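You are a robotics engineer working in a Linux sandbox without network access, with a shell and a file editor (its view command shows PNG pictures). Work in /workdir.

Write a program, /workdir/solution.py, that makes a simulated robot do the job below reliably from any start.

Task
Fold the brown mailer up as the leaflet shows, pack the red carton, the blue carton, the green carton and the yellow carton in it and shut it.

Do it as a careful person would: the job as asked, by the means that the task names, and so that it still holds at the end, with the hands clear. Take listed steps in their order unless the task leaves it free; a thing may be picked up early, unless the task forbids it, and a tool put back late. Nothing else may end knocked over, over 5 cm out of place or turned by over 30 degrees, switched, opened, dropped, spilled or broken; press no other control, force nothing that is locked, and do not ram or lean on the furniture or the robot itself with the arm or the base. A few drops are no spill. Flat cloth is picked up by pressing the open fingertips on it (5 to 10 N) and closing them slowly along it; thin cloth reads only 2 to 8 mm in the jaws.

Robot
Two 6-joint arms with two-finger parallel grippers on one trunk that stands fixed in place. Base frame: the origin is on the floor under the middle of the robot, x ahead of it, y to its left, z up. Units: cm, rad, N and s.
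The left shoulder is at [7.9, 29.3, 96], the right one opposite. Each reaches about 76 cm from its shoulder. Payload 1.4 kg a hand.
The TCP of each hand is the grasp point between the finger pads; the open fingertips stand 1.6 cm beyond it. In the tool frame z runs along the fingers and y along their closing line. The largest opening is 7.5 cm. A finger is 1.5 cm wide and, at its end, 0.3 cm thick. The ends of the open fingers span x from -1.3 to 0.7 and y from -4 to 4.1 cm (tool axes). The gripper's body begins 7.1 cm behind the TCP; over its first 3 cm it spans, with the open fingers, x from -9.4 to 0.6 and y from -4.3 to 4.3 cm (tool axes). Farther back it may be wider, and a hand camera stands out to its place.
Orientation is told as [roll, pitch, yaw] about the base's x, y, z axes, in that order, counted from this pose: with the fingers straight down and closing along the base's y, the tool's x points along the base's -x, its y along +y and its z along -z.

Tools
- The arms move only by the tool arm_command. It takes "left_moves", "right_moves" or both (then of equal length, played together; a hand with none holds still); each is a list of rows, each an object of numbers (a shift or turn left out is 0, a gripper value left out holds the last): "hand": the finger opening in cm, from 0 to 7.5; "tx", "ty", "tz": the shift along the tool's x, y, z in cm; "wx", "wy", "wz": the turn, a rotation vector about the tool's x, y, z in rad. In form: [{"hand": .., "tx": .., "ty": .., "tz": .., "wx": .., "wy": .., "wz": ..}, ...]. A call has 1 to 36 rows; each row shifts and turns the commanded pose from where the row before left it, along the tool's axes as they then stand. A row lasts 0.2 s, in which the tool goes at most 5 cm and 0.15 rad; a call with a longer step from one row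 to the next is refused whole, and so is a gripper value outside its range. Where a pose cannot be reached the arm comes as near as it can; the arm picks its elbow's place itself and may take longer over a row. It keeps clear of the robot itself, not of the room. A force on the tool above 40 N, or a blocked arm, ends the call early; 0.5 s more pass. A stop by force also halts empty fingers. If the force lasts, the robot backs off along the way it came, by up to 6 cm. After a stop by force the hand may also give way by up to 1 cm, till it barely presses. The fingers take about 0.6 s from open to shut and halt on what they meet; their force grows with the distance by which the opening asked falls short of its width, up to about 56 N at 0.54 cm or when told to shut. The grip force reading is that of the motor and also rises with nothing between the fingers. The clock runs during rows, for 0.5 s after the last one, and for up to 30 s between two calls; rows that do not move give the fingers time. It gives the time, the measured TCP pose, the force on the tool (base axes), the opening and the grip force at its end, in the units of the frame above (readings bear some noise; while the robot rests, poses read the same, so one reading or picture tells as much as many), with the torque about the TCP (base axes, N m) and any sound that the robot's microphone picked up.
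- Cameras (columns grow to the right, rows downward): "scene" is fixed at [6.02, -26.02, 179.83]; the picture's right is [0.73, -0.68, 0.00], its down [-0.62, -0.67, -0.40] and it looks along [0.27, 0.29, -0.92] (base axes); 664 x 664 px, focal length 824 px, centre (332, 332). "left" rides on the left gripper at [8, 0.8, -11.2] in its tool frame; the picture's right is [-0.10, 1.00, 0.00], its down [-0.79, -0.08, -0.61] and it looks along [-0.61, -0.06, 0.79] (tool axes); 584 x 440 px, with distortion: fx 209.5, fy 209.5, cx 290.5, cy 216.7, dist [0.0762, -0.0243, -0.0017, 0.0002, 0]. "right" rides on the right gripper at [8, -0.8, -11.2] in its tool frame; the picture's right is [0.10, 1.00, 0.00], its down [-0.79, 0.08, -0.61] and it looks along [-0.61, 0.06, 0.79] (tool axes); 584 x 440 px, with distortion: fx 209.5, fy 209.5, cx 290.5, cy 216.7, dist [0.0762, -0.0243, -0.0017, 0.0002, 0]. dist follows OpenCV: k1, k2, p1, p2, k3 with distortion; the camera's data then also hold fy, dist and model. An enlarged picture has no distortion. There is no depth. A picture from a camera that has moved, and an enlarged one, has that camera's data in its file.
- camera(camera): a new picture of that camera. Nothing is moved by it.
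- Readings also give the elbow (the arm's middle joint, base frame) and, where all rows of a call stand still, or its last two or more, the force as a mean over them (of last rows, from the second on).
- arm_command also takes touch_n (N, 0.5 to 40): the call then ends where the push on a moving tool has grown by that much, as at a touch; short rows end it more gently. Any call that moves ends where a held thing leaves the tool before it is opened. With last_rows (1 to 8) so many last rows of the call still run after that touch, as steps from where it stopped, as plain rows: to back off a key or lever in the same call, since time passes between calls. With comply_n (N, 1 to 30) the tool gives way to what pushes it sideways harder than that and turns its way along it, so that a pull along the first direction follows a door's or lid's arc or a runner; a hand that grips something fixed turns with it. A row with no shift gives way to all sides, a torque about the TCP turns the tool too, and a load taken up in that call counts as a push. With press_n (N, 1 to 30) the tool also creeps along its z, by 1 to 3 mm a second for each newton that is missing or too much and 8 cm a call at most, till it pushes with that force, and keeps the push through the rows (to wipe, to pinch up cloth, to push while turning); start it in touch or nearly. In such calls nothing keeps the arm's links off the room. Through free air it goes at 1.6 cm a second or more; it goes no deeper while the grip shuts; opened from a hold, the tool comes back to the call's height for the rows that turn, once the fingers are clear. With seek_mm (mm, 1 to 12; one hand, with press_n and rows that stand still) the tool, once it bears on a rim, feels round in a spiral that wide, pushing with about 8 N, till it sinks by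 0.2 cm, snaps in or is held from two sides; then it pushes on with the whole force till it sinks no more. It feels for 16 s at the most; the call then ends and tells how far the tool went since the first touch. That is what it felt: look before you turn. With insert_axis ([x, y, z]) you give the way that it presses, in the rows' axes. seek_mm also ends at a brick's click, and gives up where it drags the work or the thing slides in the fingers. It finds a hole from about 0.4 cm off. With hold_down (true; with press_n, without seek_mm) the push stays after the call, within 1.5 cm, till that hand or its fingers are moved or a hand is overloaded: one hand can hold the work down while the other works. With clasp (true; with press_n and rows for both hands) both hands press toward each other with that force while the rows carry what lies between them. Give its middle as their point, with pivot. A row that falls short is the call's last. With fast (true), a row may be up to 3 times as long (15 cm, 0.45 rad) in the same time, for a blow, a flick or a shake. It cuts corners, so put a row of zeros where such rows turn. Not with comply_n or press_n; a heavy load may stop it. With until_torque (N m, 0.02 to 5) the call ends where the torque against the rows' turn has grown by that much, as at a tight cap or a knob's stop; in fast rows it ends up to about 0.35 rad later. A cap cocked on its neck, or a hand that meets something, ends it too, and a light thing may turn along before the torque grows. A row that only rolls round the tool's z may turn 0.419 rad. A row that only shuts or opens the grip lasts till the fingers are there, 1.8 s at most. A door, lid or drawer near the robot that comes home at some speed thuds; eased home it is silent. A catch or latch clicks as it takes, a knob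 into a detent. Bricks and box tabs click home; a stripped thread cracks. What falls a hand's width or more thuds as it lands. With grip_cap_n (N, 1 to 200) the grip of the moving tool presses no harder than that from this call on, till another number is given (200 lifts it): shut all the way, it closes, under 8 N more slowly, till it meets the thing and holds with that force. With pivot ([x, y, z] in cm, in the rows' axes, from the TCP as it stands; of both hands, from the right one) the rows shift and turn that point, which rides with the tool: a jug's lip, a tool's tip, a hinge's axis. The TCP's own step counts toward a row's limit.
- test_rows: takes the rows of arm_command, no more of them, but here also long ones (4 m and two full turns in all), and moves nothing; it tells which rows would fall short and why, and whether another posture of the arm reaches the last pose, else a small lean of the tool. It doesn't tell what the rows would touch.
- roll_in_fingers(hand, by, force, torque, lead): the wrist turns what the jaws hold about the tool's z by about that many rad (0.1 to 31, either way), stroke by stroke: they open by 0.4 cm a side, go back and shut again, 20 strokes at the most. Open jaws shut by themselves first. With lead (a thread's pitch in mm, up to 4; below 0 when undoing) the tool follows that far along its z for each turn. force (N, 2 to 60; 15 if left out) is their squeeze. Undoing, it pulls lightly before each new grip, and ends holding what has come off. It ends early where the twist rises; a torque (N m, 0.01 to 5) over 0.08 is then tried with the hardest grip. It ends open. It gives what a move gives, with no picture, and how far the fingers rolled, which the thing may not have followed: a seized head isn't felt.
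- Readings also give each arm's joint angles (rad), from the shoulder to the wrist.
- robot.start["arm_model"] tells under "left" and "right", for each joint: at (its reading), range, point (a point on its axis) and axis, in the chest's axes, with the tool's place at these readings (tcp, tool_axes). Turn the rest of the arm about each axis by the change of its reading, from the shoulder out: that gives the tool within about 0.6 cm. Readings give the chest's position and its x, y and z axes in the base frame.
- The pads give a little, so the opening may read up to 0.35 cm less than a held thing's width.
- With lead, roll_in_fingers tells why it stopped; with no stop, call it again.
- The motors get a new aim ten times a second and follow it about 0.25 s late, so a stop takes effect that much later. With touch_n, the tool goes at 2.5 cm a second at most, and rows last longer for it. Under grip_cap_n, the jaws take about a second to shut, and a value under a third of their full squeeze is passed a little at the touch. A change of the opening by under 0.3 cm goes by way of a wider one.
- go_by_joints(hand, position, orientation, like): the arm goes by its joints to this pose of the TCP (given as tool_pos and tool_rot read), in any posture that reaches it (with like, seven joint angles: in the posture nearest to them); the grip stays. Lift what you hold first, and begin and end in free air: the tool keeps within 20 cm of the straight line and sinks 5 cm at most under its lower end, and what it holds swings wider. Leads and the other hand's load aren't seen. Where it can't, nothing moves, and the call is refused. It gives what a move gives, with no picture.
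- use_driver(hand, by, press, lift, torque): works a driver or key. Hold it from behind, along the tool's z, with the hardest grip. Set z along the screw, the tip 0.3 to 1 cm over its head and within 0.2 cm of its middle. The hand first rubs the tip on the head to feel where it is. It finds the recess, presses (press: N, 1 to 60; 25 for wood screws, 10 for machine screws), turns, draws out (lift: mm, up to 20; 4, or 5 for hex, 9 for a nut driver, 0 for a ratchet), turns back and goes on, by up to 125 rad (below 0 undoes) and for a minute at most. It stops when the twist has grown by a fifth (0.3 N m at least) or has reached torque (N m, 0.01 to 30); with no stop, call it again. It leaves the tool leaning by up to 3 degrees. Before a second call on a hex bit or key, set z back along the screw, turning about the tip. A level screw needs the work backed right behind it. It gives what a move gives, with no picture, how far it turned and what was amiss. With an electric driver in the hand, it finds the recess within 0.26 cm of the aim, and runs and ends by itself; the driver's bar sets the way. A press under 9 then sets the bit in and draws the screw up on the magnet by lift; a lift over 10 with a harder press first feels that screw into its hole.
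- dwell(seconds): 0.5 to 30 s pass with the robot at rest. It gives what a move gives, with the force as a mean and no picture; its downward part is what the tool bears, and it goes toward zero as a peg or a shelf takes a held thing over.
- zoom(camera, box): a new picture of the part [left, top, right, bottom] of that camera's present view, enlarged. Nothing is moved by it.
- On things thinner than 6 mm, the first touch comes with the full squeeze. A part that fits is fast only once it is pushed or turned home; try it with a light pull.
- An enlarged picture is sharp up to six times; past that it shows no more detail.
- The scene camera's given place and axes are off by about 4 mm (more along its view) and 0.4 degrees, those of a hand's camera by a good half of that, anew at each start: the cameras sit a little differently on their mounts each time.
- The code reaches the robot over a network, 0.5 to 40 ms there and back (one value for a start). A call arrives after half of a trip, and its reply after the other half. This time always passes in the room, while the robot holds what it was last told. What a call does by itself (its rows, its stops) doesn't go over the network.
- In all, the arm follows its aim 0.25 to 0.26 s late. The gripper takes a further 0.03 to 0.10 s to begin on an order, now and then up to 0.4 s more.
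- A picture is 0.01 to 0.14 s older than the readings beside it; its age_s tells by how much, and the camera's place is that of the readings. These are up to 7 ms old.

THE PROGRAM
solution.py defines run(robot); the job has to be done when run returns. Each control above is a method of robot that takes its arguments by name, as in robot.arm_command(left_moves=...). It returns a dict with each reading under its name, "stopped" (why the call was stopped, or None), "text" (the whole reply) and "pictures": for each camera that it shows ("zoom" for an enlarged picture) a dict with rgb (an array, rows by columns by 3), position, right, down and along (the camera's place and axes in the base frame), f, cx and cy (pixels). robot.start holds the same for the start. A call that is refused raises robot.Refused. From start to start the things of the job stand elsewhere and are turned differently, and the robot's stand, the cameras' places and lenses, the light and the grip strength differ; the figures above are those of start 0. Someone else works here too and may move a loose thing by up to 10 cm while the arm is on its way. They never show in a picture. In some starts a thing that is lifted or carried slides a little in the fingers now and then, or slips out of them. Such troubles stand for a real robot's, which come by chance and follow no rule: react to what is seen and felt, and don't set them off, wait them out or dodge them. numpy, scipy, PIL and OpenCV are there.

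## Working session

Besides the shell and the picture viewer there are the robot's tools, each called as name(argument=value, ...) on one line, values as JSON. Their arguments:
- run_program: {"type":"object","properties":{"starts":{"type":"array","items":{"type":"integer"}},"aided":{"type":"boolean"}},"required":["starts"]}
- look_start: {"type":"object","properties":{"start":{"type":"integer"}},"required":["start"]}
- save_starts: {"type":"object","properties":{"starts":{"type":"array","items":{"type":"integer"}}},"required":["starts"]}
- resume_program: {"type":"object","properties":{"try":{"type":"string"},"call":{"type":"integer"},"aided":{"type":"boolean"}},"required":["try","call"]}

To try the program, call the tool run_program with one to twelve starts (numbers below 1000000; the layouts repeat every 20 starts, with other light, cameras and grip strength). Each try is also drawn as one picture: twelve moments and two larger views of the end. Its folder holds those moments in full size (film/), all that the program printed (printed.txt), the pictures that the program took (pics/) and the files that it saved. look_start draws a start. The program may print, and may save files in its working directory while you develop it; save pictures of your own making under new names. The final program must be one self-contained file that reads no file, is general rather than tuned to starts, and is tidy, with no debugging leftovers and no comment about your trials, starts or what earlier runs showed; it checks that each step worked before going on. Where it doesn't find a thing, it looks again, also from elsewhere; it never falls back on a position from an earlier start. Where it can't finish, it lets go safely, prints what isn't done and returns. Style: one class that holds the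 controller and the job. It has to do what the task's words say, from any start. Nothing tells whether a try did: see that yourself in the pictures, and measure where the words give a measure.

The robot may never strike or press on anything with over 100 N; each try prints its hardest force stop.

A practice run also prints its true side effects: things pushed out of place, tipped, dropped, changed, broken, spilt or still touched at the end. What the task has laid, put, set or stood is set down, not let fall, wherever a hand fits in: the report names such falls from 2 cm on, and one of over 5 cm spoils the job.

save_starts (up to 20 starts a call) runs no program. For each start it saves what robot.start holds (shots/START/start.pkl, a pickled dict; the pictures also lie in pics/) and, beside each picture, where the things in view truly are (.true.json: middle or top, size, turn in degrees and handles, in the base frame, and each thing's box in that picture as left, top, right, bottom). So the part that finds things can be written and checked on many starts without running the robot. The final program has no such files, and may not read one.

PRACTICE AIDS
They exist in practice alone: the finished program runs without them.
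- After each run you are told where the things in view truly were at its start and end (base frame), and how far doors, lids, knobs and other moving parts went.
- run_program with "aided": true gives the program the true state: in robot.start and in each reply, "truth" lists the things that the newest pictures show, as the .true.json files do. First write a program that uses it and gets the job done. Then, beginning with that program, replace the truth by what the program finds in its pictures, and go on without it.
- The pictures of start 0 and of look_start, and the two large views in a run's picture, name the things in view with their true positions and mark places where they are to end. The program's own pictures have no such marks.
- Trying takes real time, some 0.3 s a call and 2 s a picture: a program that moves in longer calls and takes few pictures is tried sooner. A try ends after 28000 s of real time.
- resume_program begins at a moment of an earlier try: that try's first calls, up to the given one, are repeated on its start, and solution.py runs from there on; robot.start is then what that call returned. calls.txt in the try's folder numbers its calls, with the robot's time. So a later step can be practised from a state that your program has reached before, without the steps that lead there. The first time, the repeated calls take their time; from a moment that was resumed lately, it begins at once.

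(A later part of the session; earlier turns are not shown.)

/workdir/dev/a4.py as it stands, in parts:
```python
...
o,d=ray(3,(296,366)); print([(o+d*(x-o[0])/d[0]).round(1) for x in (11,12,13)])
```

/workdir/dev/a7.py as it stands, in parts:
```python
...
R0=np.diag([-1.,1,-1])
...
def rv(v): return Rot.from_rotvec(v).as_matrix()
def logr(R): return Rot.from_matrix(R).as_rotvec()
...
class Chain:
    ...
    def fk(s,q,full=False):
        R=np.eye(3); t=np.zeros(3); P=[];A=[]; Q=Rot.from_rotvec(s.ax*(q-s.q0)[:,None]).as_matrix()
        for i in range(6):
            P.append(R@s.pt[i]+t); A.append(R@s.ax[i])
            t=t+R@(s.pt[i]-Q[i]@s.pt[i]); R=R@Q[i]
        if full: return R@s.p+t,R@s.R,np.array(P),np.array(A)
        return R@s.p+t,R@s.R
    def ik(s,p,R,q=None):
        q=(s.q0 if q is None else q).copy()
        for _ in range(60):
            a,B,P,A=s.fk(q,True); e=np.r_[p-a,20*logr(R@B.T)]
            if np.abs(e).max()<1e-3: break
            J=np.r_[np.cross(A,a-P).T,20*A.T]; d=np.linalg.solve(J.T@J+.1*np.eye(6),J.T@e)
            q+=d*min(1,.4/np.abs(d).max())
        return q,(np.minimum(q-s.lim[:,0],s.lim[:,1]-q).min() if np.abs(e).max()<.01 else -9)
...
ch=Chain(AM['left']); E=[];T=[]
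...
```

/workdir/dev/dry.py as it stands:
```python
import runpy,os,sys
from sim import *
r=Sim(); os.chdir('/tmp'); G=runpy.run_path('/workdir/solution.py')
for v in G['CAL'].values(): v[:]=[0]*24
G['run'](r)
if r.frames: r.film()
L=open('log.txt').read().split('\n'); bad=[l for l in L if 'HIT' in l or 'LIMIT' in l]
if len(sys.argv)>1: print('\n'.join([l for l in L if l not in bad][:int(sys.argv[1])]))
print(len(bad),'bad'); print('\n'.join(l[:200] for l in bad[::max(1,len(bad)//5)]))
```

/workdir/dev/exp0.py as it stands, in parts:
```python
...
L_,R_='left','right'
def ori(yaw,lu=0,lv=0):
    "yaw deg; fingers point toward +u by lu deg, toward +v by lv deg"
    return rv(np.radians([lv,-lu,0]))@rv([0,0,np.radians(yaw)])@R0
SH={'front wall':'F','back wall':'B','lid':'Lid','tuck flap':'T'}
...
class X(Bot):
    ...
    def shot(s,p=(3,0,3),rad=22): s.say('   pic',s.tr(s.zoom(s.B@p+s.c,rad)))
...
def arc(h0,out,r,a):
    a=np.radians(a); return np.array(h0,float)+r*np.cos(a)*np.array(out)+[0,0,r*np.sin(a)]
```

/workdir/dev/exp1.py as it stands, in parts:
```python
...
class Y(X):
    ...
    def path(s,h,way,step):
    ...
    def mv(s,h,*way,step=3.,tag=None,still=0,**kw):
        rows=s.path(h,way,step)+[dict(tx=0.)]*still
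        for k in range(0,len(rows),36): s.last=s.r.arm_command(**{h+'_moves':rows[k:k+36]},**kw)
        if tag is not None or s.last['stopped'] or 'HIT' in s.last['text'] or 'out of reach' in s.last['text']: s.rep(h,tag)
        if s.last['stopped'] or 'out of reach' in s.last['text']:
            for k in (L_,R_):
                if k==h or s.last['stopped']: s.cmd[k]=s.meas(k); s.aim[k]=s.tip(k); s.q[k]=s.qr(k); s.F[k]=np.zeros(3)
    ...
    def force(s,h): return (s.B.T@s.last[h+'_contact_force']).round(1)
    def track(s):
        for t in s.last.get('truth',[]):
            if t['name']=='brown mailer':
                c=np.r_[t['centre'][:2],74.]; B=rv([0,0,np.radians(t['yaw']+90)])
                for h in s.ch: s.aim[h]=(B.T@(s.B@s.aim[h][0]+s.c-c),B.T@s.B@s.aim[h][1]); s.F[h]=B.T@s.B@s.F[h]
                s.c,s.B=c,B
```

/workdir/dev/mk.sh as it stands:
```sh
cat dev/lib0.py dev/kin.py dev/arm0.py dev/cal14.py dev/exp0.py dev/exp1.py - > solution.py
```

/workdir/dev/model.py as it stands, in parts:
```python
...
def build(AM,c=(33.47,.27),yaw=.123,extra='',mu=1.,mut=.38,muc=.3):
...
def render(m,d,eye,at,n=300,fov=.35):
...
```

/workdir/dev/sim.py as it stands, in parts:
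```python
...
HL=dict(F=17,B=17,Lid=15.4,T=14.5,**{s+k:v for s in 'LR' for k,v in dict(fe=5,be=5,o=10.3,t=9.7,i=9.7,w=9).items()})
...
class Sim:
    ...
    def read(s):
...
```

run_program(starts=[14], aided=true)

```text
start 14: the program ran to its end; ended at 141 s after 36 calls; force stops 0; side effects: mailer is still touched; picture: runs/012_start14/film.png
truly, at the start (base frame, cm): brown mailer middle [33.5, 0.3, 74.1], turned -83.0 degrees; red carton middle [50.5, 20.3, 75.0], turned -134.0 degrees; brown mailer inside top [33.9, 0.3, 74.3], turned -83.0 degrees; blue carton middle [49.8, -21.6, 75.0], turned 89.0 degrees; green carton middle [58.0, 20.4, 75.0], turned 83.0 degrees; yellow carton middle [55.6, -16.1, 75.0], turned -110.0 degrees; brown mailer right inner wall middle [35.6, -17.3, 74.1], turned to -0.0 degrees (shut 90.0, open 0.0); brown mailer left inner wall middle [31.3, 17.8, 74.1], turned to -0.0 degrees (shut 90.0, open 0.0); brown mailer right wall top middle [35.3, -14.3, 74.1], turned to -0.0 degrees (shut 90.0, open 0.0); brown mailer right front ear middle [27.1, -11.3, 74.1], turned to -0.0 degrees (shut 90.0, open 0.0); brown mailer left wall top middle [31.7, 14.8, 74.1], turned to -0.0 degrees (shut 90.0, open 0.0); brown mailer right outer wall middle [34.9, -11.3, 74.1], turned to -0.0 degrees (shut 90.0, open 0.0)
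truly, at the end (base frame, cm): brown mailer middle [33.6, 0.2, 74.1], turned -84.0 degrees; red carton middle [50.5, 20.3, 75.0], turned -134.0 degrees; brown mailer inside top [34.0, 0.2, 74.3], turned -84.0 degrees; blue carton middle [49.8, -21.6, 75.0], turned 89.0 degrees; green carton middle [58.0, 20.4, 75.0], turned 83.0 degrees; yellow carton middle [55.6, -16.1, 75.0], turned -110.0 degrees; brown mailer left back ear middle [40.4, 9.5, 76.4], turned to 88.5 degrees (shut 90.0, open 0.0); brown mailer right outer wall middle [34.8, -11.4, 74.2], turned to 0.1 degrees (shut 90.0, open 0.0); brown mailer right back ear middle [42.5, -9.7, 74.2], turned to 0.1 degrees (shut 90.0, open 0.0); brown mailer right wall top middle [35.2, -14.4, 74.2], turned to -0.0 degrees (shut 90.0, open 0.0); brown mailer back wall middle [41.5, 1.0, 74.1], turned to 0.0 degrees (shut 90.0, open 0.0); brown mailer right front ear middle [27.0, -11.3, 74.2], turned to 0.0 degrees (shut 90.0, open 0.0); brown mailer right inner wall middle [35.5, -17.4, 74.2], turned to -0.0 degrees (shut 90.0, open 0.0); brown mailer left outer wall middle [32.4, 11.7, 74.2], turned to 0.0 degrees (shut 90.0, open 0.0); brown mailer left lid wing middle [48.2, 11.5, 74.2], turned to 0.0 degrees (shut 90.0, open 0.0); brown mailer front wall middle [25.8, -0.7, 74.2], turned to 0.0 degrees (shut 90.0, open 0.0)
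truly, parts that move: brown mailer right inner wall turns from 90 (shut) to 0 (open) degrees: -0 at the start, -0 to -0 on the way, -0 at the end; brown mailer left inner wall turns from 90 (shut) to 0 (open) degrees: -0 at the start, -0 to -0 on the way, -0 at the end; brown mailer right wall top turns from 90 (shut) to 0 (open) degrees: -0 at the start, -0 to -0 on the way, -0 at the end; brown mailer right front ear turns from 90 (shut) to 0 (open) degrees: -0 at the start, -0 to -0 on the way, 0 at the end; brown mailer left wall top turns from 90 (shut) to 0 (open) degrees: -0 at the start, -0 to -0 on the way, -0 at the end; brown mailer right outer wall turns from 90 (shut) to 0 (open) degrees: -0 at the start, -0 to 0.1 on the way, 0.1 at the end; brown mailer right back ear turns from 90 (shut) to 0 (open) degrees: 0 at the start, 0 to 0.1 on the way, 0.1 at the end; brown mailer back wall turns from 90 (shut) to 0 (open) degrees: -0 at the start, -0 to -0 on the way, 0 at the end
```

```bash
cd /workdir; cat $(ls -d runs/* | tail -1)/log.txt | sed 's/aim \[[^]]*\]//; s/w 0.0 //'
```

```text
hold 6.5 r  at [ 1.96 -6.53  0.  ] F [-1.6  0.7 19.1]   box[0.  0.  0.1] 0/0
edge 13.6 l  at [ 7.47 13.2   0.1 ] F [-4.9  8.8  1. ]   box[ 0.  -0.1  0.1] 0/0 Lbe=1
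arc 14.9 l  at [ 7.55 13.03  0.43] F [ 0.9  8.2 -1.8]   box[ 0.1 -0.1  0.1] 0/0 Lbe=4
arc 16.2 l  at [ 7.57 12.87  1.05] F [ 2.   8.3 -0.8]   box[ 0.1 -0.1  0.1] -1/0 Lbe=11
arc 17.6 l  at [ 7.65 12.64  1.71] F [ 1.   8.1 -0.8]   box[ 0.1 -0.1  0.1] -1/0 Lbe=20
arc 18.9 l  at [ 7.63 12.4   2.3 ] F [1.6 9.3 0.8]   box[ 0.1 -0.1  0.1] -1/0 Lbe=28
arc 20.7 l  at [8.02 9.02 3.28] F [ 0.3 -0.1 -1.6]   box[ 0.1 -0.1  0.1] -1/0 Lbe=12
release 21.9 l  at [ 7.48 13.44  4.06] F [ 4.4 -2.3 -2.2]   box[ 0.1 -0.1  0.1] -1/0 Lbe=12
fold60 27.6 l  at [ 7.28 11.04  2.89] F [ 1.4  1.6 -3.1]   box[ 0.1 -0.1  0.1] -1/0 Lbe=51
release 29.4 l  at [ 7.51 15.36  1.05] F [-3. -1.  2.]   box[ 0.1 -0.1  0.1] -1/0 Lbe=23
fold90 35.9 l  at [7.4  8.94 3.84] F [-1.4  2.1  0.8]   box[ 0.1 -0.1  0.1] -1/0 Lbe=85
release 37.6 l  at [ 7.48 13.94  3.96] F [ 4.5 -1.6 -1.8]   box[ 0.1 -0.1  0.1] -1/0 Lbe=44
fold90 44.3 l  at [7.4  8.86 3.95] F [-3.8  1.9 -0.2]   box[ 0.1 -0.1  0.1] -1/0 Lbe=86
release 46.1 l  at [ 7.53 13.83  3.97] F [ 3.8 -0.3 -1.1]   box[ 0.1 -0.1  0.1] -1/0 Lbe=46
fold120 53.2 l  at [7.18 7.13 3.39] F [-3.1  3.7  0.6]   box[ 0.1 -0.1  0.1] -1/0 Lbe=113
release 54.9 l  at [ 7.49 11.05  5.89] F [ 4.3 -2.2 -1.6]   box[ 0.1 -0.1  0.1] -1/0 Lbe=58
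wait 75.5 l  at [ 7.35 11.13  5.97] F [ 0.8 -0.2 -0.6]   box[ 0.1 -0.1  0.1] -1/0 Lbe=58
again 78.2 l  at [7.2  6.59 3.52] F [-3.7  2.4  1.1]   box[ 0.1 -0.1  0.1] -1/0 Lbe=61
held 98.8 l  at [7.18 6.72 3.37] F [-1.1 -0.2  0.4]   box[ 0.1 -0.1  0.1] -1/0 Lbe=58
   pic box[ 0.1 -0.1  0.1] -1/0 Lbe=58
release 100.5 l  at [ 7.51 10.94  5.93] F [ 3.8 -2.  -1.3]   box[ 0.1 -0.1  0.1] -1/0 Lbe=58
fold150 108.4 l  at [7.06 5.75 2.04] F [-3.   3.7  2.2]   box[ 0.1 -0.1  0.1] -1/0 Lbe=145
release 110.2 l  at [7.39 7.54 6.12] F [ 0.3 -0.8 -1.9]   box[ 0.1 -0.1  0.1] -1/0 Lbe=76
fold170 118.7 l  at [6.98 5.34 0.82] F [-3.5  2.9  2.2]   box[ 0.1 -0.1  0.1] -1/0 Lbe=168
release 120.4 l  at [7.28 5.59 5.37] F [-0.3  0.1 -2.1]   box[ 0.1 -0.1  0.1] -1/0 Lbe=90
wait 140.9 l  at [7.17 5.64 5.51] F [ 1.9 -0.  -0.8]   box[ 0.1 -0.1  0.1] -1/0 Lbe=88
   pic box[ 0.1 -0.1  0.1] -1/0 Lbe=88
```

```bash
cd /workdir
cat > /tmp/a.py <<'E'
import json,glob,numpy as np
for n in range(20):
    T={}
    for f in glob.glob(f'shots/{n}/pics/*.true.json'):
        J=json.load(open(f))
        for t in (J if isinstance(J,list) else J['things']): T[t['name']]=t
    if n==0: print([ (k,v) for k,v in T.items() if 'leaflet' in k])
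    m=T['brown mailer']; c=np.array(m['centre'][:2]); a=np.radians(m['yaw']+90); B=np.array([[np.cos(a),-np.sin(a)],[np.sin(a),np.cos(a)]])
    o=f"{n} {c.round(0)} {np.degrees(a):.0f} "
    for k in ('red','green','blue','yellow'):
        t=T.get(k+' carton'); o+=f" {k[0]}{(B.T@(t['centre'][:2]-c)).round(0).astype(int)}" if t else ' -'
    t=T.get('mailer leaflet'); print(o,t and np.round(t['centre'][:2]),t and t.get('yaw'))
E
python3 /tmp/a.py
```

```text
[('mailer leaflet', {'name': 'mailer leaflet', 'centre': [62.2, 2.5, 88.5], 'size': [42.0, 13.6, 29.0], 'yaw': -90.0, 'tilt': 0, 'foot_top_z': [74.0, 103.0], 'box': [28, 225, 339, 455]})]
0 [23.  2.] -21  r[16 21] g[17 29] b[ 22 -12] y[32 -8] [62.  2.] -90.0
1 [38.  5.] 9  r[25 17] g[29  5] b[ 11 -18] y[ 18 -20] None None
2 [40.  1.] -11  r[23 15] g[10 19] b[ 19 -18] y[ 29 -17] None None
3 [33. 14.] 0  r[ 9 22] g[17 20] b[ 16 -22] y[ 22 -14] None None
4 [31.  5.] 21  r[ 9 19] g[24 17] b[  3 -24] y[ 17 -23] None None
5 [28. 12.] -18  r[ 9 23] g[19 21] b[ 33 -19] y[ 19 -22] None None
6 [32.  2.] -10  r[ 9 19] g[19 20] b[ 13 -17] y[ 24 -16] None None
7 [34. -9.] -13  r[-7 24] g[15 26] b[ 10 -19] y[ 22 -17] None None
8 [30.  8.] -10  r[16 23] g[24 34] b[ 15 -16] y[ 26 -13] None None
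9 [35.  1.] 13  r[18 24] g[25 13] b[ 12 -19] y[ 21 -18] None None
10 [42.  9.] -25  r[ 3 25] g[11 17] b[ 14 -17] y[ 27 -11] None None
11 [44.  1.] 14  r[13 19] g[22 15] b[-12 -20] y[ 11 -17] None None
12 [28. 11.] -13  r[11 20] g[25 14] b[ 14 -22] y[ 29 -17] None None
13 [29.  9.] -30  r[ 9 17] g[13 22] b[ 24 -19] y[ 28 -11] [62.  2.] -90.0
14 [34.  0.] 7  r[19 18] g[27 17] b[ 14 -24] y[ 20 -19] None None
15 [32.  8.] -15  r[20 18] g[12 26] b[ 34 -17] y[30 -9] None None
16 [ 34. -13.] 15  r[30  5] g[23 22] b[ 12 -22] y[ 19 -17] None None
17 [30. -2.] 7  r[15 16] g[26 12] b[  8 -24] y[ 14 -31] None None
18 [33. -9.] -9  r[ 9 20] g[17 18] b[ 11 -19] y[ 21 -17] None None
19 [30. -9.] 5  r[13 19] g[25 19] b[ 25 -13] y[ 14 -19] None None
```

View /workdir/dev/all0.png

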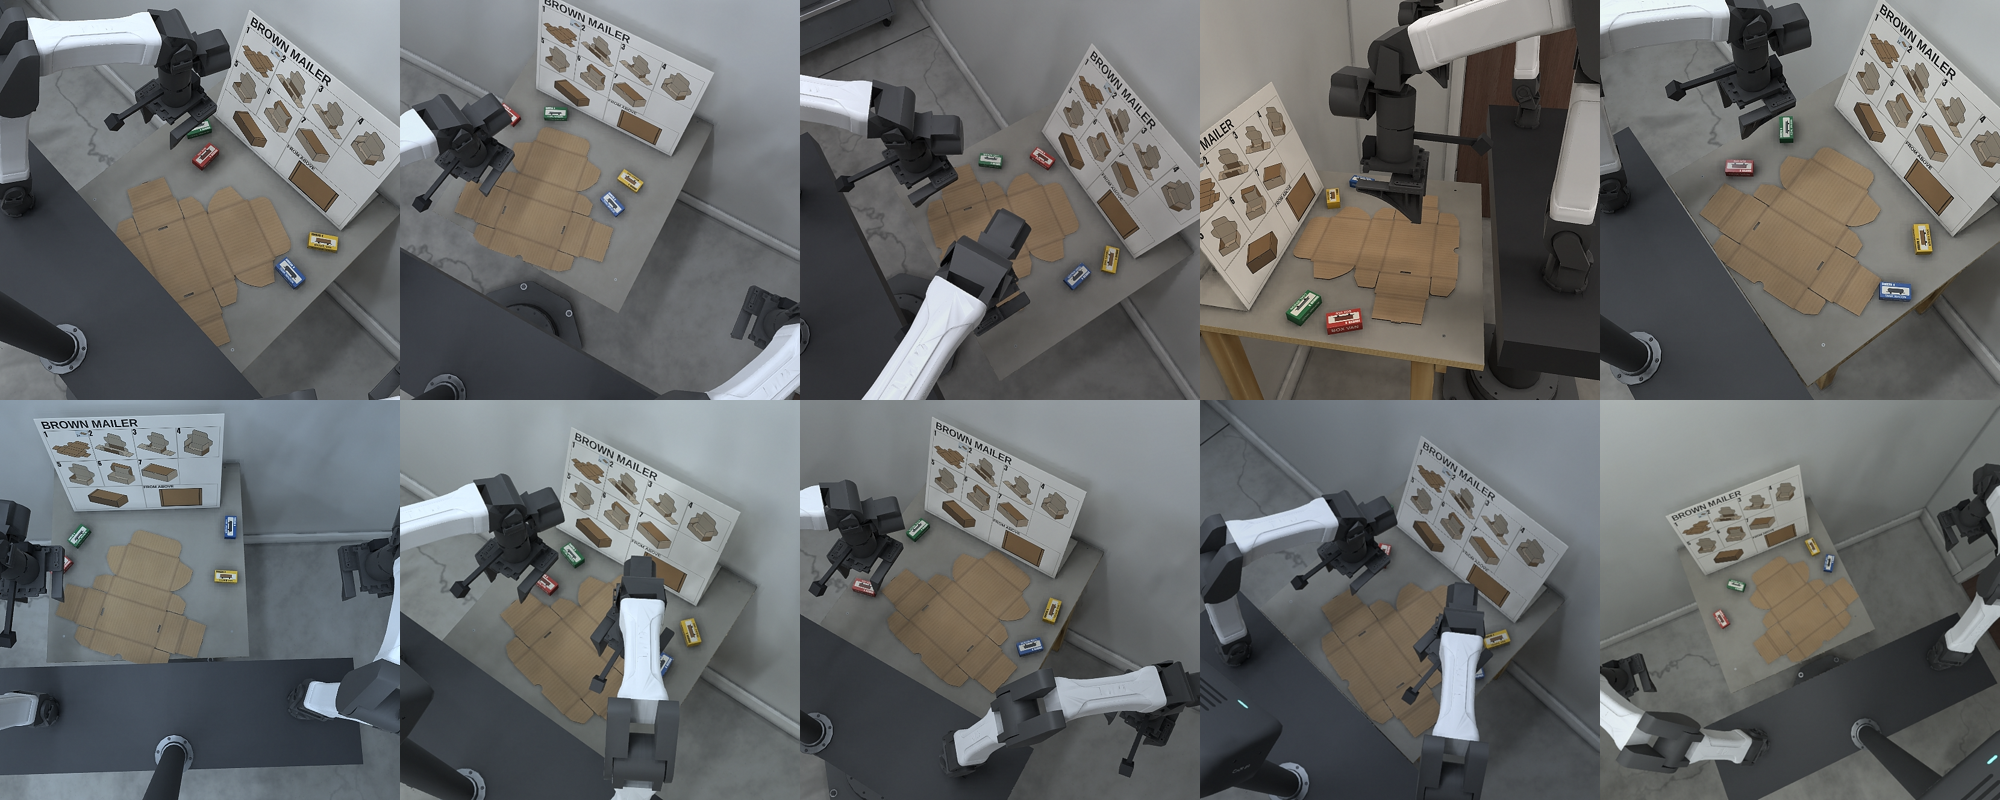

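```bash
cd /workdir; cat > dev/hinge.py <<'E'
class Hinge:
    def __init__(h,s):
        h.s=s; h.M=np.array([HL[n] for n in s.hn])*.0075; h.j=[s.m.joint(n).id for n in s.hn]; h.top=np.full(len(h.j),.19); s.m.dof_damping[s.hv]=.02*h.M; h.step(0)
    def step(h,dt):
        s=h.s; h.top=np.maximum(h.top,s.d.qpos[s.hq]); rest=.573*(h.top-.19); s.m.qpos_spring[s.hq]=rest; s.m.jnt_stiffness[h.j]=h.M/(h.top-rest)
E
sh dev/mk.sh <<'E'
def run(robot):
    b=Y(robot)
    b.mv(R_,([3,-12,15],ori(90,0,0),7.5),([0,0,12],),([0,0,2],)); b.mv(R_,([0,0,.3],),(None,None,None,[0,0,-5]),step=.5,tag='press')
    b.mv(R_,([3,0,.3],ori(83)),step=.5,tag='drag'); b.mv(R_,([3,0,2],None,0,0)); b.track()
    b.mv(R_,([1,-1,2],ori(90,0,35))); b.mv(R_,([1,-1,.6],),(None,None,None,[-5,0,-22]),step=.5,tag='hold')
    O=ori(-90,3,0); H=[-5.15,5,0]; out=[-1,0,0]; Lf=5.47
    A=lambda r,a:arc(H,out,r,a)+[-.25,0,0]
    b.mv(L_,([-5,18,15],O,0),([-9,8,8],))
    for pre,top in ((8,24),(12,24),(12,60)):
        b.track()
        b.mv(L_,(A(Lf+.7,0)+[0,0,3],O),(A(Lf+.6,0)+[0,0,1],))
        b.mv(L_,(A(Lf+.4,0),),(None,None,None,[0,0,-4]),(A(Lf,0),None,None,[pre*.6,0,-4]),(None,None,None,[pre,0,-1]),step=.4,still=1,tag='edge')
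        for a in (8,16,24,40,60):
            if a<=top: b.mv(L_,(A(Lf,a),None,None,(pre if a<30 else 5 if a<50 else 0)*-arc([0,0,0],out,1,a)+3*arc([0,0,0],out,1,a+90)),step=.2,tag='arc')
        b.mv(L_,(A(Lf+.7,0)+[0,0,2.5],None,None,0),step=1,tag='release')
    b.mv(R_,([1,-1,3],None,None,0),([3,-6,3],)); b.mv(R_,([3,-6,.6],),(None,None,None,[0,0,-15]),step=.5,tag='hold')
    b.mv(L_,(A(Lf+.5,5),),(A(Lf-.5,10),),*[(A(4.3,a),) for a in (30,60,90,120,150,172)],step=.6,tag='fold')
    b.mv(L_,(None,None,None,[0,0,-8]),tag='press'); b.mv(L_,(A(4.5,130),None,None,0),(A(5,90),),(A(6,60),),step=1,tag='release')
    for a in (70,45,15):
        b.mv(L_,(A(7,90),),(A(7,120),),(A(4.5,120),),(A(4.5,90),),(A(4.5,a),),step=1,tag='back')
        b.mv(L_,(A(4.5,90),),(A(4.5,120),),(A(7,120),),step=1,tag='release')
    b.shot()
E
export OMP_NUM_THREADS=1; python3 dev/dry.py 30 | sed 's/aim \[[^]]*\]//; s/w -0.[0-9]* //' | cut -c1-120 | awk 'NR<4||NR>13'
```

```text
press 7.2 r  at [-0.   -0.01  0.3 ] F [1.7 1.5 4.7] w 7.5   box[ 0.  -0.   0.2] 0/0
drag 8.9 r  at [2.46 0.09 0.36] F [-9.6 -5.6  6.9] w 7.49   box[ 2.3 -0.2  0.2] -2/0
hold 13.8 r  at [ 0.76 -1.16  0.61] F [ 5.4  0.5 24.8]   box[-0.   0.   0.1] -2/0
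edge 38.1 l  at [-10.58   5.02   0.06] F [-15.5   4.5   2.5]   box[ 0.1 -0.   0.1] -6/0 F=7
arc 39.4 l  at [-10.22   5.14   0.84] F [-13.   1.  -2.]   box[ 0.3 -0.   0.1] -7/0 F=15
arc 40.7 l  at [-9.85  5.18  1.56] F [-12.3   1.2  -1.8]   box[ 0.4 -0.   0.1] -8/0 F=23
arc 42.0 l  at [-9.35  5.16  2.31] F [-11.5   1.    0. ]   box[ 0.5 -0.   0.1] -8/0 F=33
arc 44.1 l  at [-8.29  5.02  3.51] F [-4.1  1.4 -3.8]   box[ 0.5 -0.   0.1] -8/0 F=50
hold 52.5 r  at [ 2.87 -6.17  0.61] F [ 0.6  0.2 17.2]   box[-0.1 -1.   0.1] -8/0 F=24
   pic box[ 3.3 -1.5  0.1] -25/0 F=25

11 bad
arc 46.6 l  at [-8.22  5.88  4.73] F [-12.6   2.3  -5.6]  ["sound HIT [('l_m5', 'r_fore')]"] box[ 0.5 -0.1  0.1] -8/0 F=
fold 58.6 l  at [-4.53  7.63  2.28] F [-21.3  14.3  29.1]  ["sound HIT [('l_rail', 'r_rail'), ('l_m5', 'r_plug')]"] box[
release 62.4 l  at [-8.28  5.18  5.23] F [ 5.1 -5.4 -0.8]  ["sound HIT [('l_m5', 'r_plug'), ('l_rail', 'r_rail')]"] box[
release 68.2 l  at [-4.52  6.05  5.61] F [-9.7  0.3 -8.2]  ["sound HIT [('l_rail', 'r_rail')]"] box[ 3.6 -1.   0.2] -27/
release 74.8 l  at [-4.55  6.04  5.61] F [-10.    0.3  -8.3]  ["sound HIT [('l_rail', 'r_rail')]"] box[ 3.5 -1.1  0.2] -
release 82.2 l  at [-2.5   5.    5.94] F [-5.5  3.2 -1.3]  ["sound HIT [('l_rail', 'r_rail'), ('l_f1_2', 'r_rail')]"] bo
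```

```bash
cd /workdir; cat > dev/plan.py <<'E'
from sim import *
import itertools
class Plan:
    def __init__(s,c=(37,0),yaw=0):
        S=pickle.load(open('/workdir/shots/14/start.pkl','rb')); s.m,s.d,s.ch=build(S['arm_model'],c,np.radians(yaw)); m=s.m
        s.N=[m.geom(i).name for i in range(m.ngeom)]; s.place(c,yaw)
        for h in s.ch: s.park(h)
    def place(s,c,yaw):
        s.c=np.r_[c,74.]; s.B=rv([0,0,np.radians(yaw)]); a=s.m.joint('base').qposadr[0]; s.d.qpos[a:a+7]=np.r_[c[0]/100,c[1]/100,.7415,np.cos(np.radians(yaw/2)),0,0,np.sin(np.radians(yaw/2))]
    def park(s,h): s.set(h,s.B.T@([25,48*(1 if h=='left' else -1),98]-s.c),R0)
    def set(s,h,p,R,g=0):
        R=s.B@R; ch=s.ch[h]; p=s.B@p+s.c-R[:,2]*1.6; w=p+R@[-4.4,0,-16.3]-ch.pt[0]; q=np.array([np.arctan2(w[1],w[0])*ch.ax[0][2],.9,1.3,.9,1.57,0])
        a,A=ch.fk(q); q[5]=logr(R@A.T)@ch.fk(q,True)[3][5]; q,mg=ch.ik(p,R,q); o=0 if h=='left' else 8
        s.d.qpos[o:o+6]=q; s.d.qpos[o+6:o+8]=g/200; return mg
    def fold(s,**k):
        for n in HL: s.d.qpos[s.m.joint(n).qposadr[0]]=np.radians(k.get(n,k.get(n[1:],0) if n[0] in 'LR' and n!='Lid' else 0))
    def G(s,f): return [i for i,n in enumerate(s.N) if f(n)]
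    def dist(s,A,B,mx=6):
        mujoco.mj_kinematics(s.m,s.d); best=(mx,'',''); X=s.d.geom_xpos; r=s.m.geom_rbound
        for a in A:
            for b in B:
                if (np.linalg.norm(X[a]-X[b])-r[a]-r[b])*100<best[0]:
                    v=mujoco.mj_geomDistance(s.m,s.d,a,b,mx/100,None)*100
                    if v<best[0]-1e-6: best=(round(v,2),s.N[a],s.N[b])
        return best
    def arms(s): return s.dist(s.G(lambda n:n[:2]=='l_'),s.G(lambda n:n[:2]=='r_'))
    def room(s,h): return min(s.dist(s.G(lambda n:n[:2]==h[0]+'_'),s.G(lambda n:n=='beam')),s.dist(s.G(lambda n:n[:2]==h[0]+'_' and not n.endswith(('_0','_1'))),s.G(lambda n:n=='table')))
    def box(s,h,skip=(),mx=3): return s.dist(s.G(lambda n:n[:2]==h[0]+'_'),s.G(lambda n:n[:2]=='p_' and n.split('_')[1] not in skip),mx)
    def body(s,h): return s.dist(s.G(lambda n:n[:2]==h[0]+'_' and n[2:4] not in('f1','f-')),s.G(lambda n:n[:2]=='p_'))
    def pic(s,eye=(-45,18,35),n=300,fov=.4):
        mujoco.mj_forward(s.m,s.d); c=s.c+[0,0,6]; return render(s.m,s.d,c+eye,c,n,fov)
def arc(h0,out,r,a):
    a=np.radians(a); return np.array(h0,float)+r*np.cos(a)*np.array(out)+[0,0,r*np.sin(a)]
E
cat > /tmp/a.py <<'E'
import sys; sys.path.insert(0,'/workdir/dev')
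from plan import *
P=Plan()
for vL,lv in ((4,0),(7,0),(4,-20),(7,-20)):
  for hp in ((3,4),(3,0),(3,-6),(-3,-6)):
    res=[]
    for y,lu,l2 in itertools.product((-40,0,45,90,130),(-25,0,20),(10,25,40,50)):
        mg=P.set(R_,[*hp,.5],ori(y,lu,l2))
        if mg<.1: continue
        m2=P.set(L_,[-9.5,vL,2],ori(-90,3,lv)); res.append((min(P.arms(),P.room(R_)),y,lu,l2))
    print(vL,lv,hp,round(m2,2),sorted(res)[::-1][:2])
E
export OMP_NUM_THREADS=1; time python3 /tmp/a.py
```

```text
4 0 (3, 4) 0.93 [((2.83, 'l_fore', 'r_fore'), 90, 0, 25), ((2.62, 'l_m5', 'r_fore'), 45, 0, 40)]
4 0 (3, 0) 0.93 [((4.22, 'r_f-1_2', 'table'), 45, 0, 25), ((3.92, 'l_rail', 'r_rail'), 130, -25, 25)]
4 0 (3, -6) 0.93 [((4.97, 'r_f-1_2', 'table'), 45, 0, 10), ((4.22, 'r_f-1_2', 'table'), 45, 0, 25)]
4 0 (-3, -6) 0.93 [((3.45, 'l_rail', 'r_rail'), 45, -25, 25), ((3.17, 'l_rail', 'r_rail'), 0, 0, 40)]
7 0 (3, 4) 0.98 [((3.22, 'r_f-1_2', 'table'), 45, 0, 40), ((2.59, 'r_f-1_2', 'table'), 45, -25, 40)]
7 0 (3, 0) 0.98 [((4.4, 'l_m5', 'r_cam'), 45, 0, 10), ((4.22, 'r_f-1_2', 'table'), 45, 0, 25)]
7 0 (3, -6) 0.98 [((4.97, 'r_f-1_2', 'table'), 45, 0, 10), ((4.22, 'r_f-1_2', 'table'), 45, 0, 25)]
7 0 (-3, -6) 0.98 [((3.55, 'r_f-1_2', 'table'), 45, -25, 25), ((3.22, 'r_f-1_2', 'table'), 45, 0, 40)]
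4 -20 (3, 4) 0.81 [((3.57, 'l_m5', 'r_fore'), 90, 0, 40), ((3.22, 'r_f-1_2', 'table'), 45, 0, 40)]
4 -20 (3, 0) 0.81 [((4.38, 'l_m5', 'r_fore'), 45, 0, 10), ((4.22, 'r_f-1_2', 'table'), 45, 0, 25)]
4 -20 (3, -6) 0.81 [((4.97, 'r_f-1_2', 'table'), 45, 0, 10), ((4.22, 'r_f-1_2', 'table'), 45, 0, 25)]
4 -20 (-3, -6) 0.81 [((3.75, 'l_rail', 'r_rail'), 45, 0, 25), ((3.55, 'r_f-1_2', 'table'), 45, -25, 25)]
7 -20 (3, 4) 0.72 [((3.65, 'r_cam', 'table'), 90, 0, 40), ((3.35, 'l_m5', 'r_fore'), 90, 0, 25)]
7 -20 (3, 0) 0.72 [((4.97, 'r_f-1_2', 'table'), 45, 0, 10), ((4.22, 'r_f-1_2', 'table'), 45, 0, 25)]
7 -20 (3, -6) 0.72 [((4.97, 'r_f-1_2', 'table'), 45, 0, 10), ((4.54, 'r_f1_2', 'table'), 45, 20, 10)]
7 -20 (-3, -6) 0.72 [((4.97, 'r_f-1_2', 'table'), 0, 0, 10), ((4.22, 'r_f-1_2', 'table'), 45, 0, 25)]
real	0m3.201s
user	0m3.159s
sys	0m0.032s
```

```bash
cd /workdir; python3 - <<'E'
s=open('solution.py').read()
s=s.replace("([1,-1,2],ori(90,0,35))","([3,0,2],ori(45,0,20))").replace("[1,-1,.6]","[3,0,.4]").replace("[1,-1,3]","[3,0,3]").replace("[3,-6,.6]","[3,-6,.4]").replace("H=[-5.15,5,0]","H=[-5.15,4,0]")
open('solution.py','w').write(s)
E
export OMP_NUM_THREADS=1; python3 dev/dry.py
```

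```text
9 bad
fold 59.2 l aim [-1.14  4.    0.6 ] at [-3.08  4.37  2.09] F [-15.4   8.6  30.6] w -0.1  ["sound HIT [('l_rail', 'r_rail'), ('l_m5', 'r_m6')]"] box[ 0.8 -0.1  0.1] -8/0 F=123 Rfe=0
press 60.1 l aim [-1.14  4.    0.6 ] at [-3.07  4.27  1.78] F [-15.3   9.6  33.4] w -0.1  ["sound HIT [('l_rail', 'r_rail'), ('l_m5', 'r_m6')]"] box[ 1.  -0.1  0.1] -9/0 F=122 Rfe=0
release 63.0 l aim [-8.4  4.   5.2] at [-8.49  4.05  5.18] F [ 4.8 -5.8 -0.7] w -0.09  ["sound HIT [('l_m5', 'r_m6'), ('l_rail', 'r_rail')]"] box[ 1.3 -0.   0.1] -10/0 F=64
back 66.7 l aim [-6.94  4.    4.23] at [-6.78  4.08  4.26] F [ 5.2 -5.3 -0.4] w -0.1  ["sound HIT [('l_m5', 'r_fore')]"] box[ 1.2 -0.1  0.2] -10/0 F=48
release 68.8 l aim [-1.9   4.    6.06] at [-3.86  5.46  5.72] F [-12.9   0.7  -8.7] w -0.09  ["sound HIT [('l_m5', 'r_fore')]"] box[ 1.2 -0.1  0.2] -10/0 F=64
back 72.9 l aim [-8.58  4.    3.18] at [-8.42  4.18  3.25] F [ 4.  -4.8 -0.3] w -0.09  ["sound HIT [('l_m5', 'r_fore')]"] box[ 1.2 -0.1  0.2] -10/0 F=64
release 75.4 l aim [-1.9   4.    6.06] at [-4.02  5.51  5.82] F [-11.1  -0.8  -6.8] w -0.09  ["sound HIT [('l_m5', 'r_fore')]"] box[ 1.3 -0.1  0.2] -10/0 F=64
back 79.9 l aim [-9.75  4.    1.16] at [-9.51  4.11  1.35] F [ 1.6 -0.6  3.3] w -0.09  ["sound HIT [('l_m5', 'r_fore')]"] box[ 1.2 -0.1  0.2] -10/0 F=64
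release 82.8 l aim [-1.9   4.    6.06] at [-4.02  5.51  5.82] F [-11.3  -0.9  -7. ] w -0.09  ["sound HIT [('l_m5', 'r_fore')]"] box[ 1.3 -0.1  0.2] -10/0 F=64
```

```bash
cd /workdir; python3 - <<'E'
s=open('solution.py').read()
s=s.replace("([3,-6,3],))","([3,-6,3],ori(10,0,30)))").replace("b.mv(L_,(A(Lf+.5,5),)","H[1]=5.5; b.track(); b.mv(L_,(A(Lf+.5,5),ori(-90,3,-25))")
open('solution.py','w').write(s)
E
export OMP_NUM_THREADS=1; python3 dev/dry.py
```

```text
0 bad
```

run_program(starts=[14], aided=true)

```text
start 14: the program ran to its end; ended at 86 s after 39 calls; force stops 0; side effects: mailer is still touched; picture: runs/013_start14/film.png
truly, at the start (base frame, cm): brown mailer middle [33.5, 0.3, 74.1], turned -83.0 degrees; red carton middle [50.5, 20.3, 75.0], turned -134.0 degrees; brown mailer inside top [33.9, 0.3, 74.3], turned -83.0 degrees; blue carton middle [49.8, -21.6, 75.0], turned 89.0 degrees; green carton middle [58.0, 20.4, 75.0], turned 83.0 degrees; yellow carton middle [55.6, -16.1, 75.0], turned -110.0 degrees; brown mailer right inner wall middle [35.6, -17.3, 74.1], turned to -0.0 degrees (shut 90.0, open 0.0); brown mailer left inner wall middle [31.3, 17.8, 74.1], turned to -0.0 degrees (shut 90.0, open 0.0); brown mailer right wall top middle [35.3, -14.3, 74.1], turned to -0.0 degrees (shut 90.0, open 0.0); brown mailer right front ear middle [27.1, -11.3, 74.1], turned to -0.0 degrees (shut 90.0, open 0.0); brown mailer left wall top middle [31.7, 14.8, 74.1], turned to -0.0 degrees (shut 90.0, open 0.0); brown mailer right outer wall middle [34.9, -11.3, 74.1], turned to -0.0 degrees (shut 90.0, open 0.0)
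truly, at the end (base frame, cm): brown mailer middle [35.4, 0.3, 74.1], turned -90.0 degrees; red carton middle [50.5, 20.3, 75.0], turned -134.0 degrees; brown mailer inside top [35.8, 0.3, 74.3], turned -90.0 degrees; blue carton middle [49.8, -21.6, 75.0], turned 89.0 degrees; green carton middle [58.0, 20.4, 75.0], turned 83.0 degrees; yellow carton middle [55.6, -16.1, 75.0], turned -110.0 degrees; brown mailer right outer wall middle [35.3, -11.3, 74.2], turned to 0.6 degrees (shut 90.0, open 0.0); brown mailer right back ear middle [43.0, -10.5, 74.2], turned to 0.0 degrees (shut 90.0, open 0.0); brown mailer right wall top middle [35.2, -14.4, 74.2], turned to -0.1 degrees (shut 90.0, open 0.0); brown mailer back wall middle [43.3, 0.2, 74.2], turned to 0.1 degrees (shut 90.0, open 0.0); brown mailer left outer wall middle [35.5, 11.9, 74.2], turned to 0.1 degrees (shut 90.0, open 0.0); brown mailer left front ear middle [27.7, 11.1, 74.2], turned to 0.2 degrees (shut 90.0, open 0.0); brown mailer front wall middle [27.5, 0.3, 74.2], turned to 0.0 degrees (shut 90.0, open 0.0); brown mailer right inner wall middle [35.2, -17.4, 74.2], turned to -0.1 degrees (shut 90.0, open 0.0); brown mailer right front ear middle [27.5, -10.4, 74.2], turned to 0.0 degrees (shut 90.0, open 0.0); brown mailer left wall top middle [35.5, 15.0, 74.2], turned to -0.1 degrees (shut 90.0, open 0.0)
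truly, parts that move: brown mailer right inner wall turns from 90 (shut) to 0 (open) degrees: -0 at the start, -0.1 to -0 on the way, -0.1 at the end; brown mailer left inner wall turns from 90 (shut) to 0 (open) degrees: -0 at the start, -0 to -0 on the way, -0 at the end; brown mailer right wall top turns from 90 (shut) to 0 (open) degrees: -0 at the start, -0.1 to -0 on the way, -0.1 at the end; brown mailer right front ear turns from 90 (shut) to 0 (open) degrees: -0 at the start, -0 to -0 on the way, 0 at the end; brown mailer left wall top turns from 90 (shut) to 0 (open) degrees: -0 at the start, -0.1 to -0 on the way, -0.1 at the end; brown mailer right outer wall turns from 90 (shut) to 0 (open) degrees: -0 at the start, -0 to 1 on the way, 0.6 at the end; brown mailer front wall turns from 90 (shut) to 0 (open) degrees: 0 at the start, 0 to 13.4 on the way, 0 at the end; brown mailer back wall turns from 90 (shut) to 0 (open) degrees: -0 at the start, -0 to 0.2 on the way, 0.1 at the end
```

```bash
cd /workdir; cat > dev/g.sh <<'E'
cat $(ls -d runs/* | tail -1)/log.txt | sed 's/aim \[[^]]*\]//; s/w 0.0[0-9]* //; s/  */ /g'
E
sh dev/g.sh
```

```text
press 7.2 r at [0.07 0.02 0.26] F [-0.5 -0.5 2.1] w 7.52 box[0. 0. 0.1] 0/0
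drag 8.9 r at [2.92 0.14 0.11] F [-5. -2.8 2. ] w 7.52 box[0.7 0. 0.1] -1/0
hold 14.8 r at [ 2.26 -0.65 -0.03] F [ 3.3 0.9 17.2] box[0. 0. 0.1] -1/0
edge 22.5 l at [-10.6 3.89 0.1 ] F [-10.3 4.7 0.7] box[0. 0. 0.1] -2/0
arc 23.9 l at [-10.42 3.92 0.65] F [-7.8 -1. -3.2] box[0. 0. 0.1] -2/0 F=5
arc 25.3 l at [-10.23 3.95 1.35] F [-8.6 0.3 -4.8] box[ 0.1 -0. 0.1] -2/0 F=12
arc 26.6 l at [-7.19 3.48 2.51] F [-1.3 -1.4 -1.5] box[ 0.1 -0. 0.1] -2/0
release 27.8 l at [-11.36 3.95 2.34] F [ 0.5 -1.5 -1.1] box[ 0.1 -0. 0.1] -2/0
edge 31.1 l at [-9.72 4.21 0.19] F [-11.5 6.1 2.5] box[ 0.6 -0.1 0.1] -5/0 F=1 Ro=1
arc 32.4 l at [-9.57 4.23 0.74] F [-10.4 0.6 -4. ] box[ 0.6 -0.1 0.1] -5/0 F=6 Ro=1
arc 33.8 l at [-9.39 4.24 1.47] F [-9.2 -1. -5.1] box[ 0.7 -0.1 0.1] -5/0 F=13 Ro=1
arc 35.1 l at [-5.72 3.17 2.86] F [ 0.1 -1.4 -2.3] box[ 0.7 -0.1 0.1] -5/0 Ro=1
release 36.4 l at [-11.27 4.06 2.38] F [ 0.6 -3. -1.6] box[ 0.7 -0.1 0.1] -5/0 Ro=1
edge 39.7 l at [-9.9 4.18 0.24] F [-12.7 4.1 1. ] box[ 0.5 -0. 0.1] -7/0 F=1 Ro=1
arc 41.1 l at [-9.76 4.21 0.72] F [-10.6 1.5 -4.6] box[ 0.5 -0. 0.1] -7/0 F=5 Ro=1
arc 42.4 l at [-9.61 4.2 1.45] F [-10. 1.3 -4.3] box[ 0.5 -0. 0.1] -7/0 F=13 Ro=1
arc 44.0 l at [-5.58 2.86 2.9 ] F [ 0.1 -2.5 -2.9] box[ 0.6 -0. 0.1] -7/0 Ro=0
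arc 46.1 l at [-7.11 3.46 3.68] F [ 1.9 -1.8 -2.6] box[ 0.6 -0. 0.1] -7/0 Ro=0
arc 48.6 l at [-7.05 3.94 4.73] F [-0.2 0. -2.3] box[ 0.6 -0. 0.1] -7/0 Ro=0
release 50.2 l at [-11.7 4.33 2.69] F [ 0.5 -0.6 1. ] box[ 0.5 -0. 0.1] -7/0 Ro=0
hold 55.7 r at [ 2.94 -6.56 0.01] F [ 1.6 -0.1 15.6] box[ 0.4 -0.1 0.1] -7/0 Ro=0
fold 62.5 l at [-1.49 5.96 0.55] F [-2.8 1.4 2.4] box[0. 0. 0.1] -7/0 Ro=0
press 63.4 l at [-1.7 6.08 0.36] F [ 1.2 -0.2 4.9] box[0. 0. 0.1] -7/0 Ro=0
release 66.3 l at [-8.79 5.71 5.12] F [ 3. -1.7 -1. ] box[0. 0. 0.1] -7/0 Ro=0
back 70.1 l at [-7.37 5.81 4.2 ] F [ 2.6 -1.8 -1. ] box[0. 0. 0.1] -7/0 Ro=0
release 72.2 l at [-1.9 5.59 5.93] F [ 0.8 -0.4 -2.7] box[0. 0. 0.1] -7/0 Ro=0
back 76.4 l at [-9.01 5.84 3.05] F [ 2.8 -1.9 -1.4] box[0. 0. 0.1] -7/0 Ro=0
release 79.0 l at [-1.82 5.58 5.91] F [ 0.1 0. -2.2] box[0. 0. 0.1] -7/0 Ro=0
back 83.5 l at [-10.2 5.78 1.16] F [1.4 0.3 1.8] box[0. 0. 0.1] -7/0 Ro=0
release 86.5 l at [-1.93 5.59 5.86] F [ 0.1 -0.6 -2.8] box[0. 0. 0.1] -7/0 Ro=0
 pic box[0. 0. 0.1] -7/0 Ro=0
```

```bash
cd /workdir
cat >> dev/exp1.py <<'E'
def about(H,w,p,R):
    Q=rv(np.radians(w)); return (Q@(np.array(p)-H)+H,Q@R)
def pad(p,O,g,s=1):
    "tip pose that puts the pad of finger s at p"
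    return (np.array(p,float)-s*O[:,1]*g/2,O,g)
E
cat > dev/st1.py <<'E'
def lift_side(b,h):
    s=1 if h==L_ else -1; O=ori(0,0,-3*s); P=lambda v,z:[2.3,s*(v+.25),z]
    b.mv(h,(P(21,8),O,0),(P(21,1),))
    b.mv(h,(P(20.75,0),),(None,None,None,[0,0,-4]),(P(20.3,0),None,None,[0,-5*s,-4]),(None,None,None,[0,-6*s,-1]),step=.4,still=1,tag='edge')
    b.mv(h,(P(20.25,1),None,None,[0,-6*s,2]),(P(20,2.5),),step=.25,tag='arc')
    b.mv(h,(P(19,4),None,None,[0,-5*s,2]),step=.25,tag='arc')
    b.mv(h,(P(21.5,4),None,None,0),step=1,tag='release')
def stage1(b):
    b.mv(R_,([3,-12,15],ori(20,0,15),0),([2,0,2],)); b.mv(R_,([2,0,.3],),(None,None,None,[0,0,-22]),step=.5,tag='hold')
    lift_side(b,L_)
    O=ori(0,0,-45); G=arc([-1.5,8.83,.15],[0,1,0],3.9,45)
    b.mv(L_,pad([-1.5,22,3],O,5),pad([-1.5,21.5,.5],O,5))
    b.mv(L_,pad([-1.5,19,.6],O,5),pad([-1.5,16,1.4],O,5),pad(G,O,5),step=.8,tag='scoop')
    b.mv(L_,*[pad(G,O,g) for g in (4,3,2,1,0)],still=3,tag='pinch')
    b.mv(R_,([2,0,4],None,None,0),([-5,-35,20],))
    for H,top in (([5.15,0,.15],50),([-5.15,0,.15],-50)):
        for a in np.linspace(0,top,4)[1:]: b.mv(L_,about(H,[0,a-top/6,0],G,O),about(H,[0,a,0],G,O),step=.6,tag='tilt%d'%a)
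        b.shot()
        b.mv(L_,*[about(H,[0,a,0],G,O) for a in np.linspace(top,0,5)],step=1,tag='flat')
        if top>0:
            b.track(); b.setframe([37,0],0); b.mv(L_,(G,O),step=.7,tag='drag')
    b.mv(L_,*[pad(G,O,g) for g in (2,4)],pad([-1.5,16,2.5],O,4),pad([-1.5,22,2.5],O,4),step=1,tag='out'); b.shot()
E
python3 - <<'E'
s=open('dev/exp1.py').read()
a=s.index('    def track(s):'); e=s.index('def about')
s=s[:a]+'''    def setframe(s,c,yaw):
        c=np.r_[c[:2],74.]; B=rv([0,0,np.radians(yaw)])
        for h in s.ch: s.aim[h]=(B.T@(s.B@s.aim[h][0]+s.c-c),B.T@s.B@s.aim[h][1]); s.F[h]=B.T@s.B@s.F[h]
        s.c,s.B=c,B
    def track(s):
        for t in s.last.get('truth',[]):
            if t['name']=='brown mailer': s.setframe(t['centre'],t['yaw']+90)
    def tr(s,L):
        o=''
        for t in L.get('truth',[]):
            if t['name']=='brown mailer': o+='box%s %d/%d'%(np.round(t['centre'],1)-[0,0,74],t['yaw']+90,t['tilt'])
            if 'now' in t and abs(t['now'])>1.5: o+=' %s=%d'%(SH[t['name'][13:]],t['now'])
        return o
'''+s[e:]
open('dev/exp1.py','w').write(s)
E
sed -i 's/dev\/exp1.py -/dev\/exp1.py dev\/st?.py -/' dev/mk.sh
sh dev/mk.sh <<'E'
def run(robot):
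    b=Y(robot); stage1(b)
E
export OMP_NUM_THREADS=1; python3 dev/dry.py 30 | sed 's/aim \[[^]]*\]//; s/  */ /g' | cut -c1-150
```

```text
hold 7.0 r at [ 1.83 -0.07 0.34] F [ 2.2 0.9 22.6] w -0.1 box[33.5 0.3 0.1] 7/0
edge 12.6 l at [ 2.46 20.42 0.01] F [-2.5 7. 2.1] w -0.1 box[33.5 0.2 0.1] 7/0
arc 15.5 l at [ 2.44 20. 2.48] F [-0.3 6.9 -2.9] w -0.1 box[33.5 0.2 0.1] 7/0 Lo=4 Lt=8 Li=7
arc 17.6 l at [ 2.4 17.48 4.21] F [-0. 1.4 -2.9] w -0.09 box[33.5 0.2 0.1] 7/0 Lt=10
release 18.7 l at [ 2.49 21.44 3.98] F [ 5.7 -3.3 -2. ] w -0.09 box[33.5 0.2 0.1] 7/0 Lt=10
scoop 24.1 l at [-1.89 10.37 4.19] F [-0.4 4. -3.8] w 5.01 box[33.5 0.2 0.1] 7/0 Lo=38 Lt=10
pinch 26.2 l at [-1.78 11.59 2.99] F [-0.2 0.1 3.7] w 0.25 box[33.5 0.2 0.1] 6/0 Lo=44
tilt16 32.4 l at [ 0.14 11.29 4.86] F [-6.1 -1. 3.8] w 0.25 box[34.7 -0.1 1.7] 6/14 B=10 Lid=3 Lo=43
tilt33 34.1 l at [ 1.5 11.28 6.34] F [-6.6 -0.8 3.8] w 0.25 box[35.1 -0. 3. ] 6/31 B=28 Lid=2 Lo=43
tilt50 35.8 l at [ 3.32 11.25 7.4 ] F [-8.5 -0.3 4.8] w 0.24 box[35.9 0. 4.2] 6/48 B=46 Lid=1 Lo=42
 pic box[35.9 0. 4.2] 6/48 B=46 Lid=1 Lo=42
flat 38.1 l at [-1.71 11.51 3.05] F [ 6. 0.9 -3. ] w 0.25 box[33.7 0.1 0.2] 7/0 B=17 Lo=44
drag 40.2 l at [-1.53 11.42 3.1 ] F [-6.4 -1.3 2.7] w 0.25 box[37.5 -0.3 0.2] 0/0 B=17 Lo=43
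tilt-16 41.9 l at [-3.08 11.24 4.17] F [ 5.6 0.9 -1.7] w 0.25 box[36.6 -0.5 2. ] 0/14 F=9 B=17 Lo=42
tilt-33 43.6 l at [-4.21 11.08 4.8 ] F [ 4.8 0.5 -2.7] w 0.25 box[35.9 -0.7 3.5] 0/31 F=25 B=18 Lo=41
tilt-50 45.3 l at [-5.28 11.07 5.1 ] F [ 3.5 2.3 10.3] w 0.25 box[35.3 -0.7 4.7] 1/49 F=42 B=19 Lo=41
 pic box[35.3 -0.7 4.7] 1/49 F=42 B=19 Lo=41
flat 47.6 l at [-1.45 11.42 3.09] F [-6.6 -1.2 2.7] w 0.25 box[37.5 -0.3 0.2] 0/0 F=18 B=17 Lo=43
out 51.1 l at [-1.43 20.55 3.92] F [-6.4 -3.8 2.3] w 4.0 box[37.5 -1.6 0.2] 0/0 F=18 B=17 Lo=19 Lt=10
 pic box[37.5 -1.6 0.2] 0/0 F=18 B=17 Lo=19 Lt=10

0 bad
```

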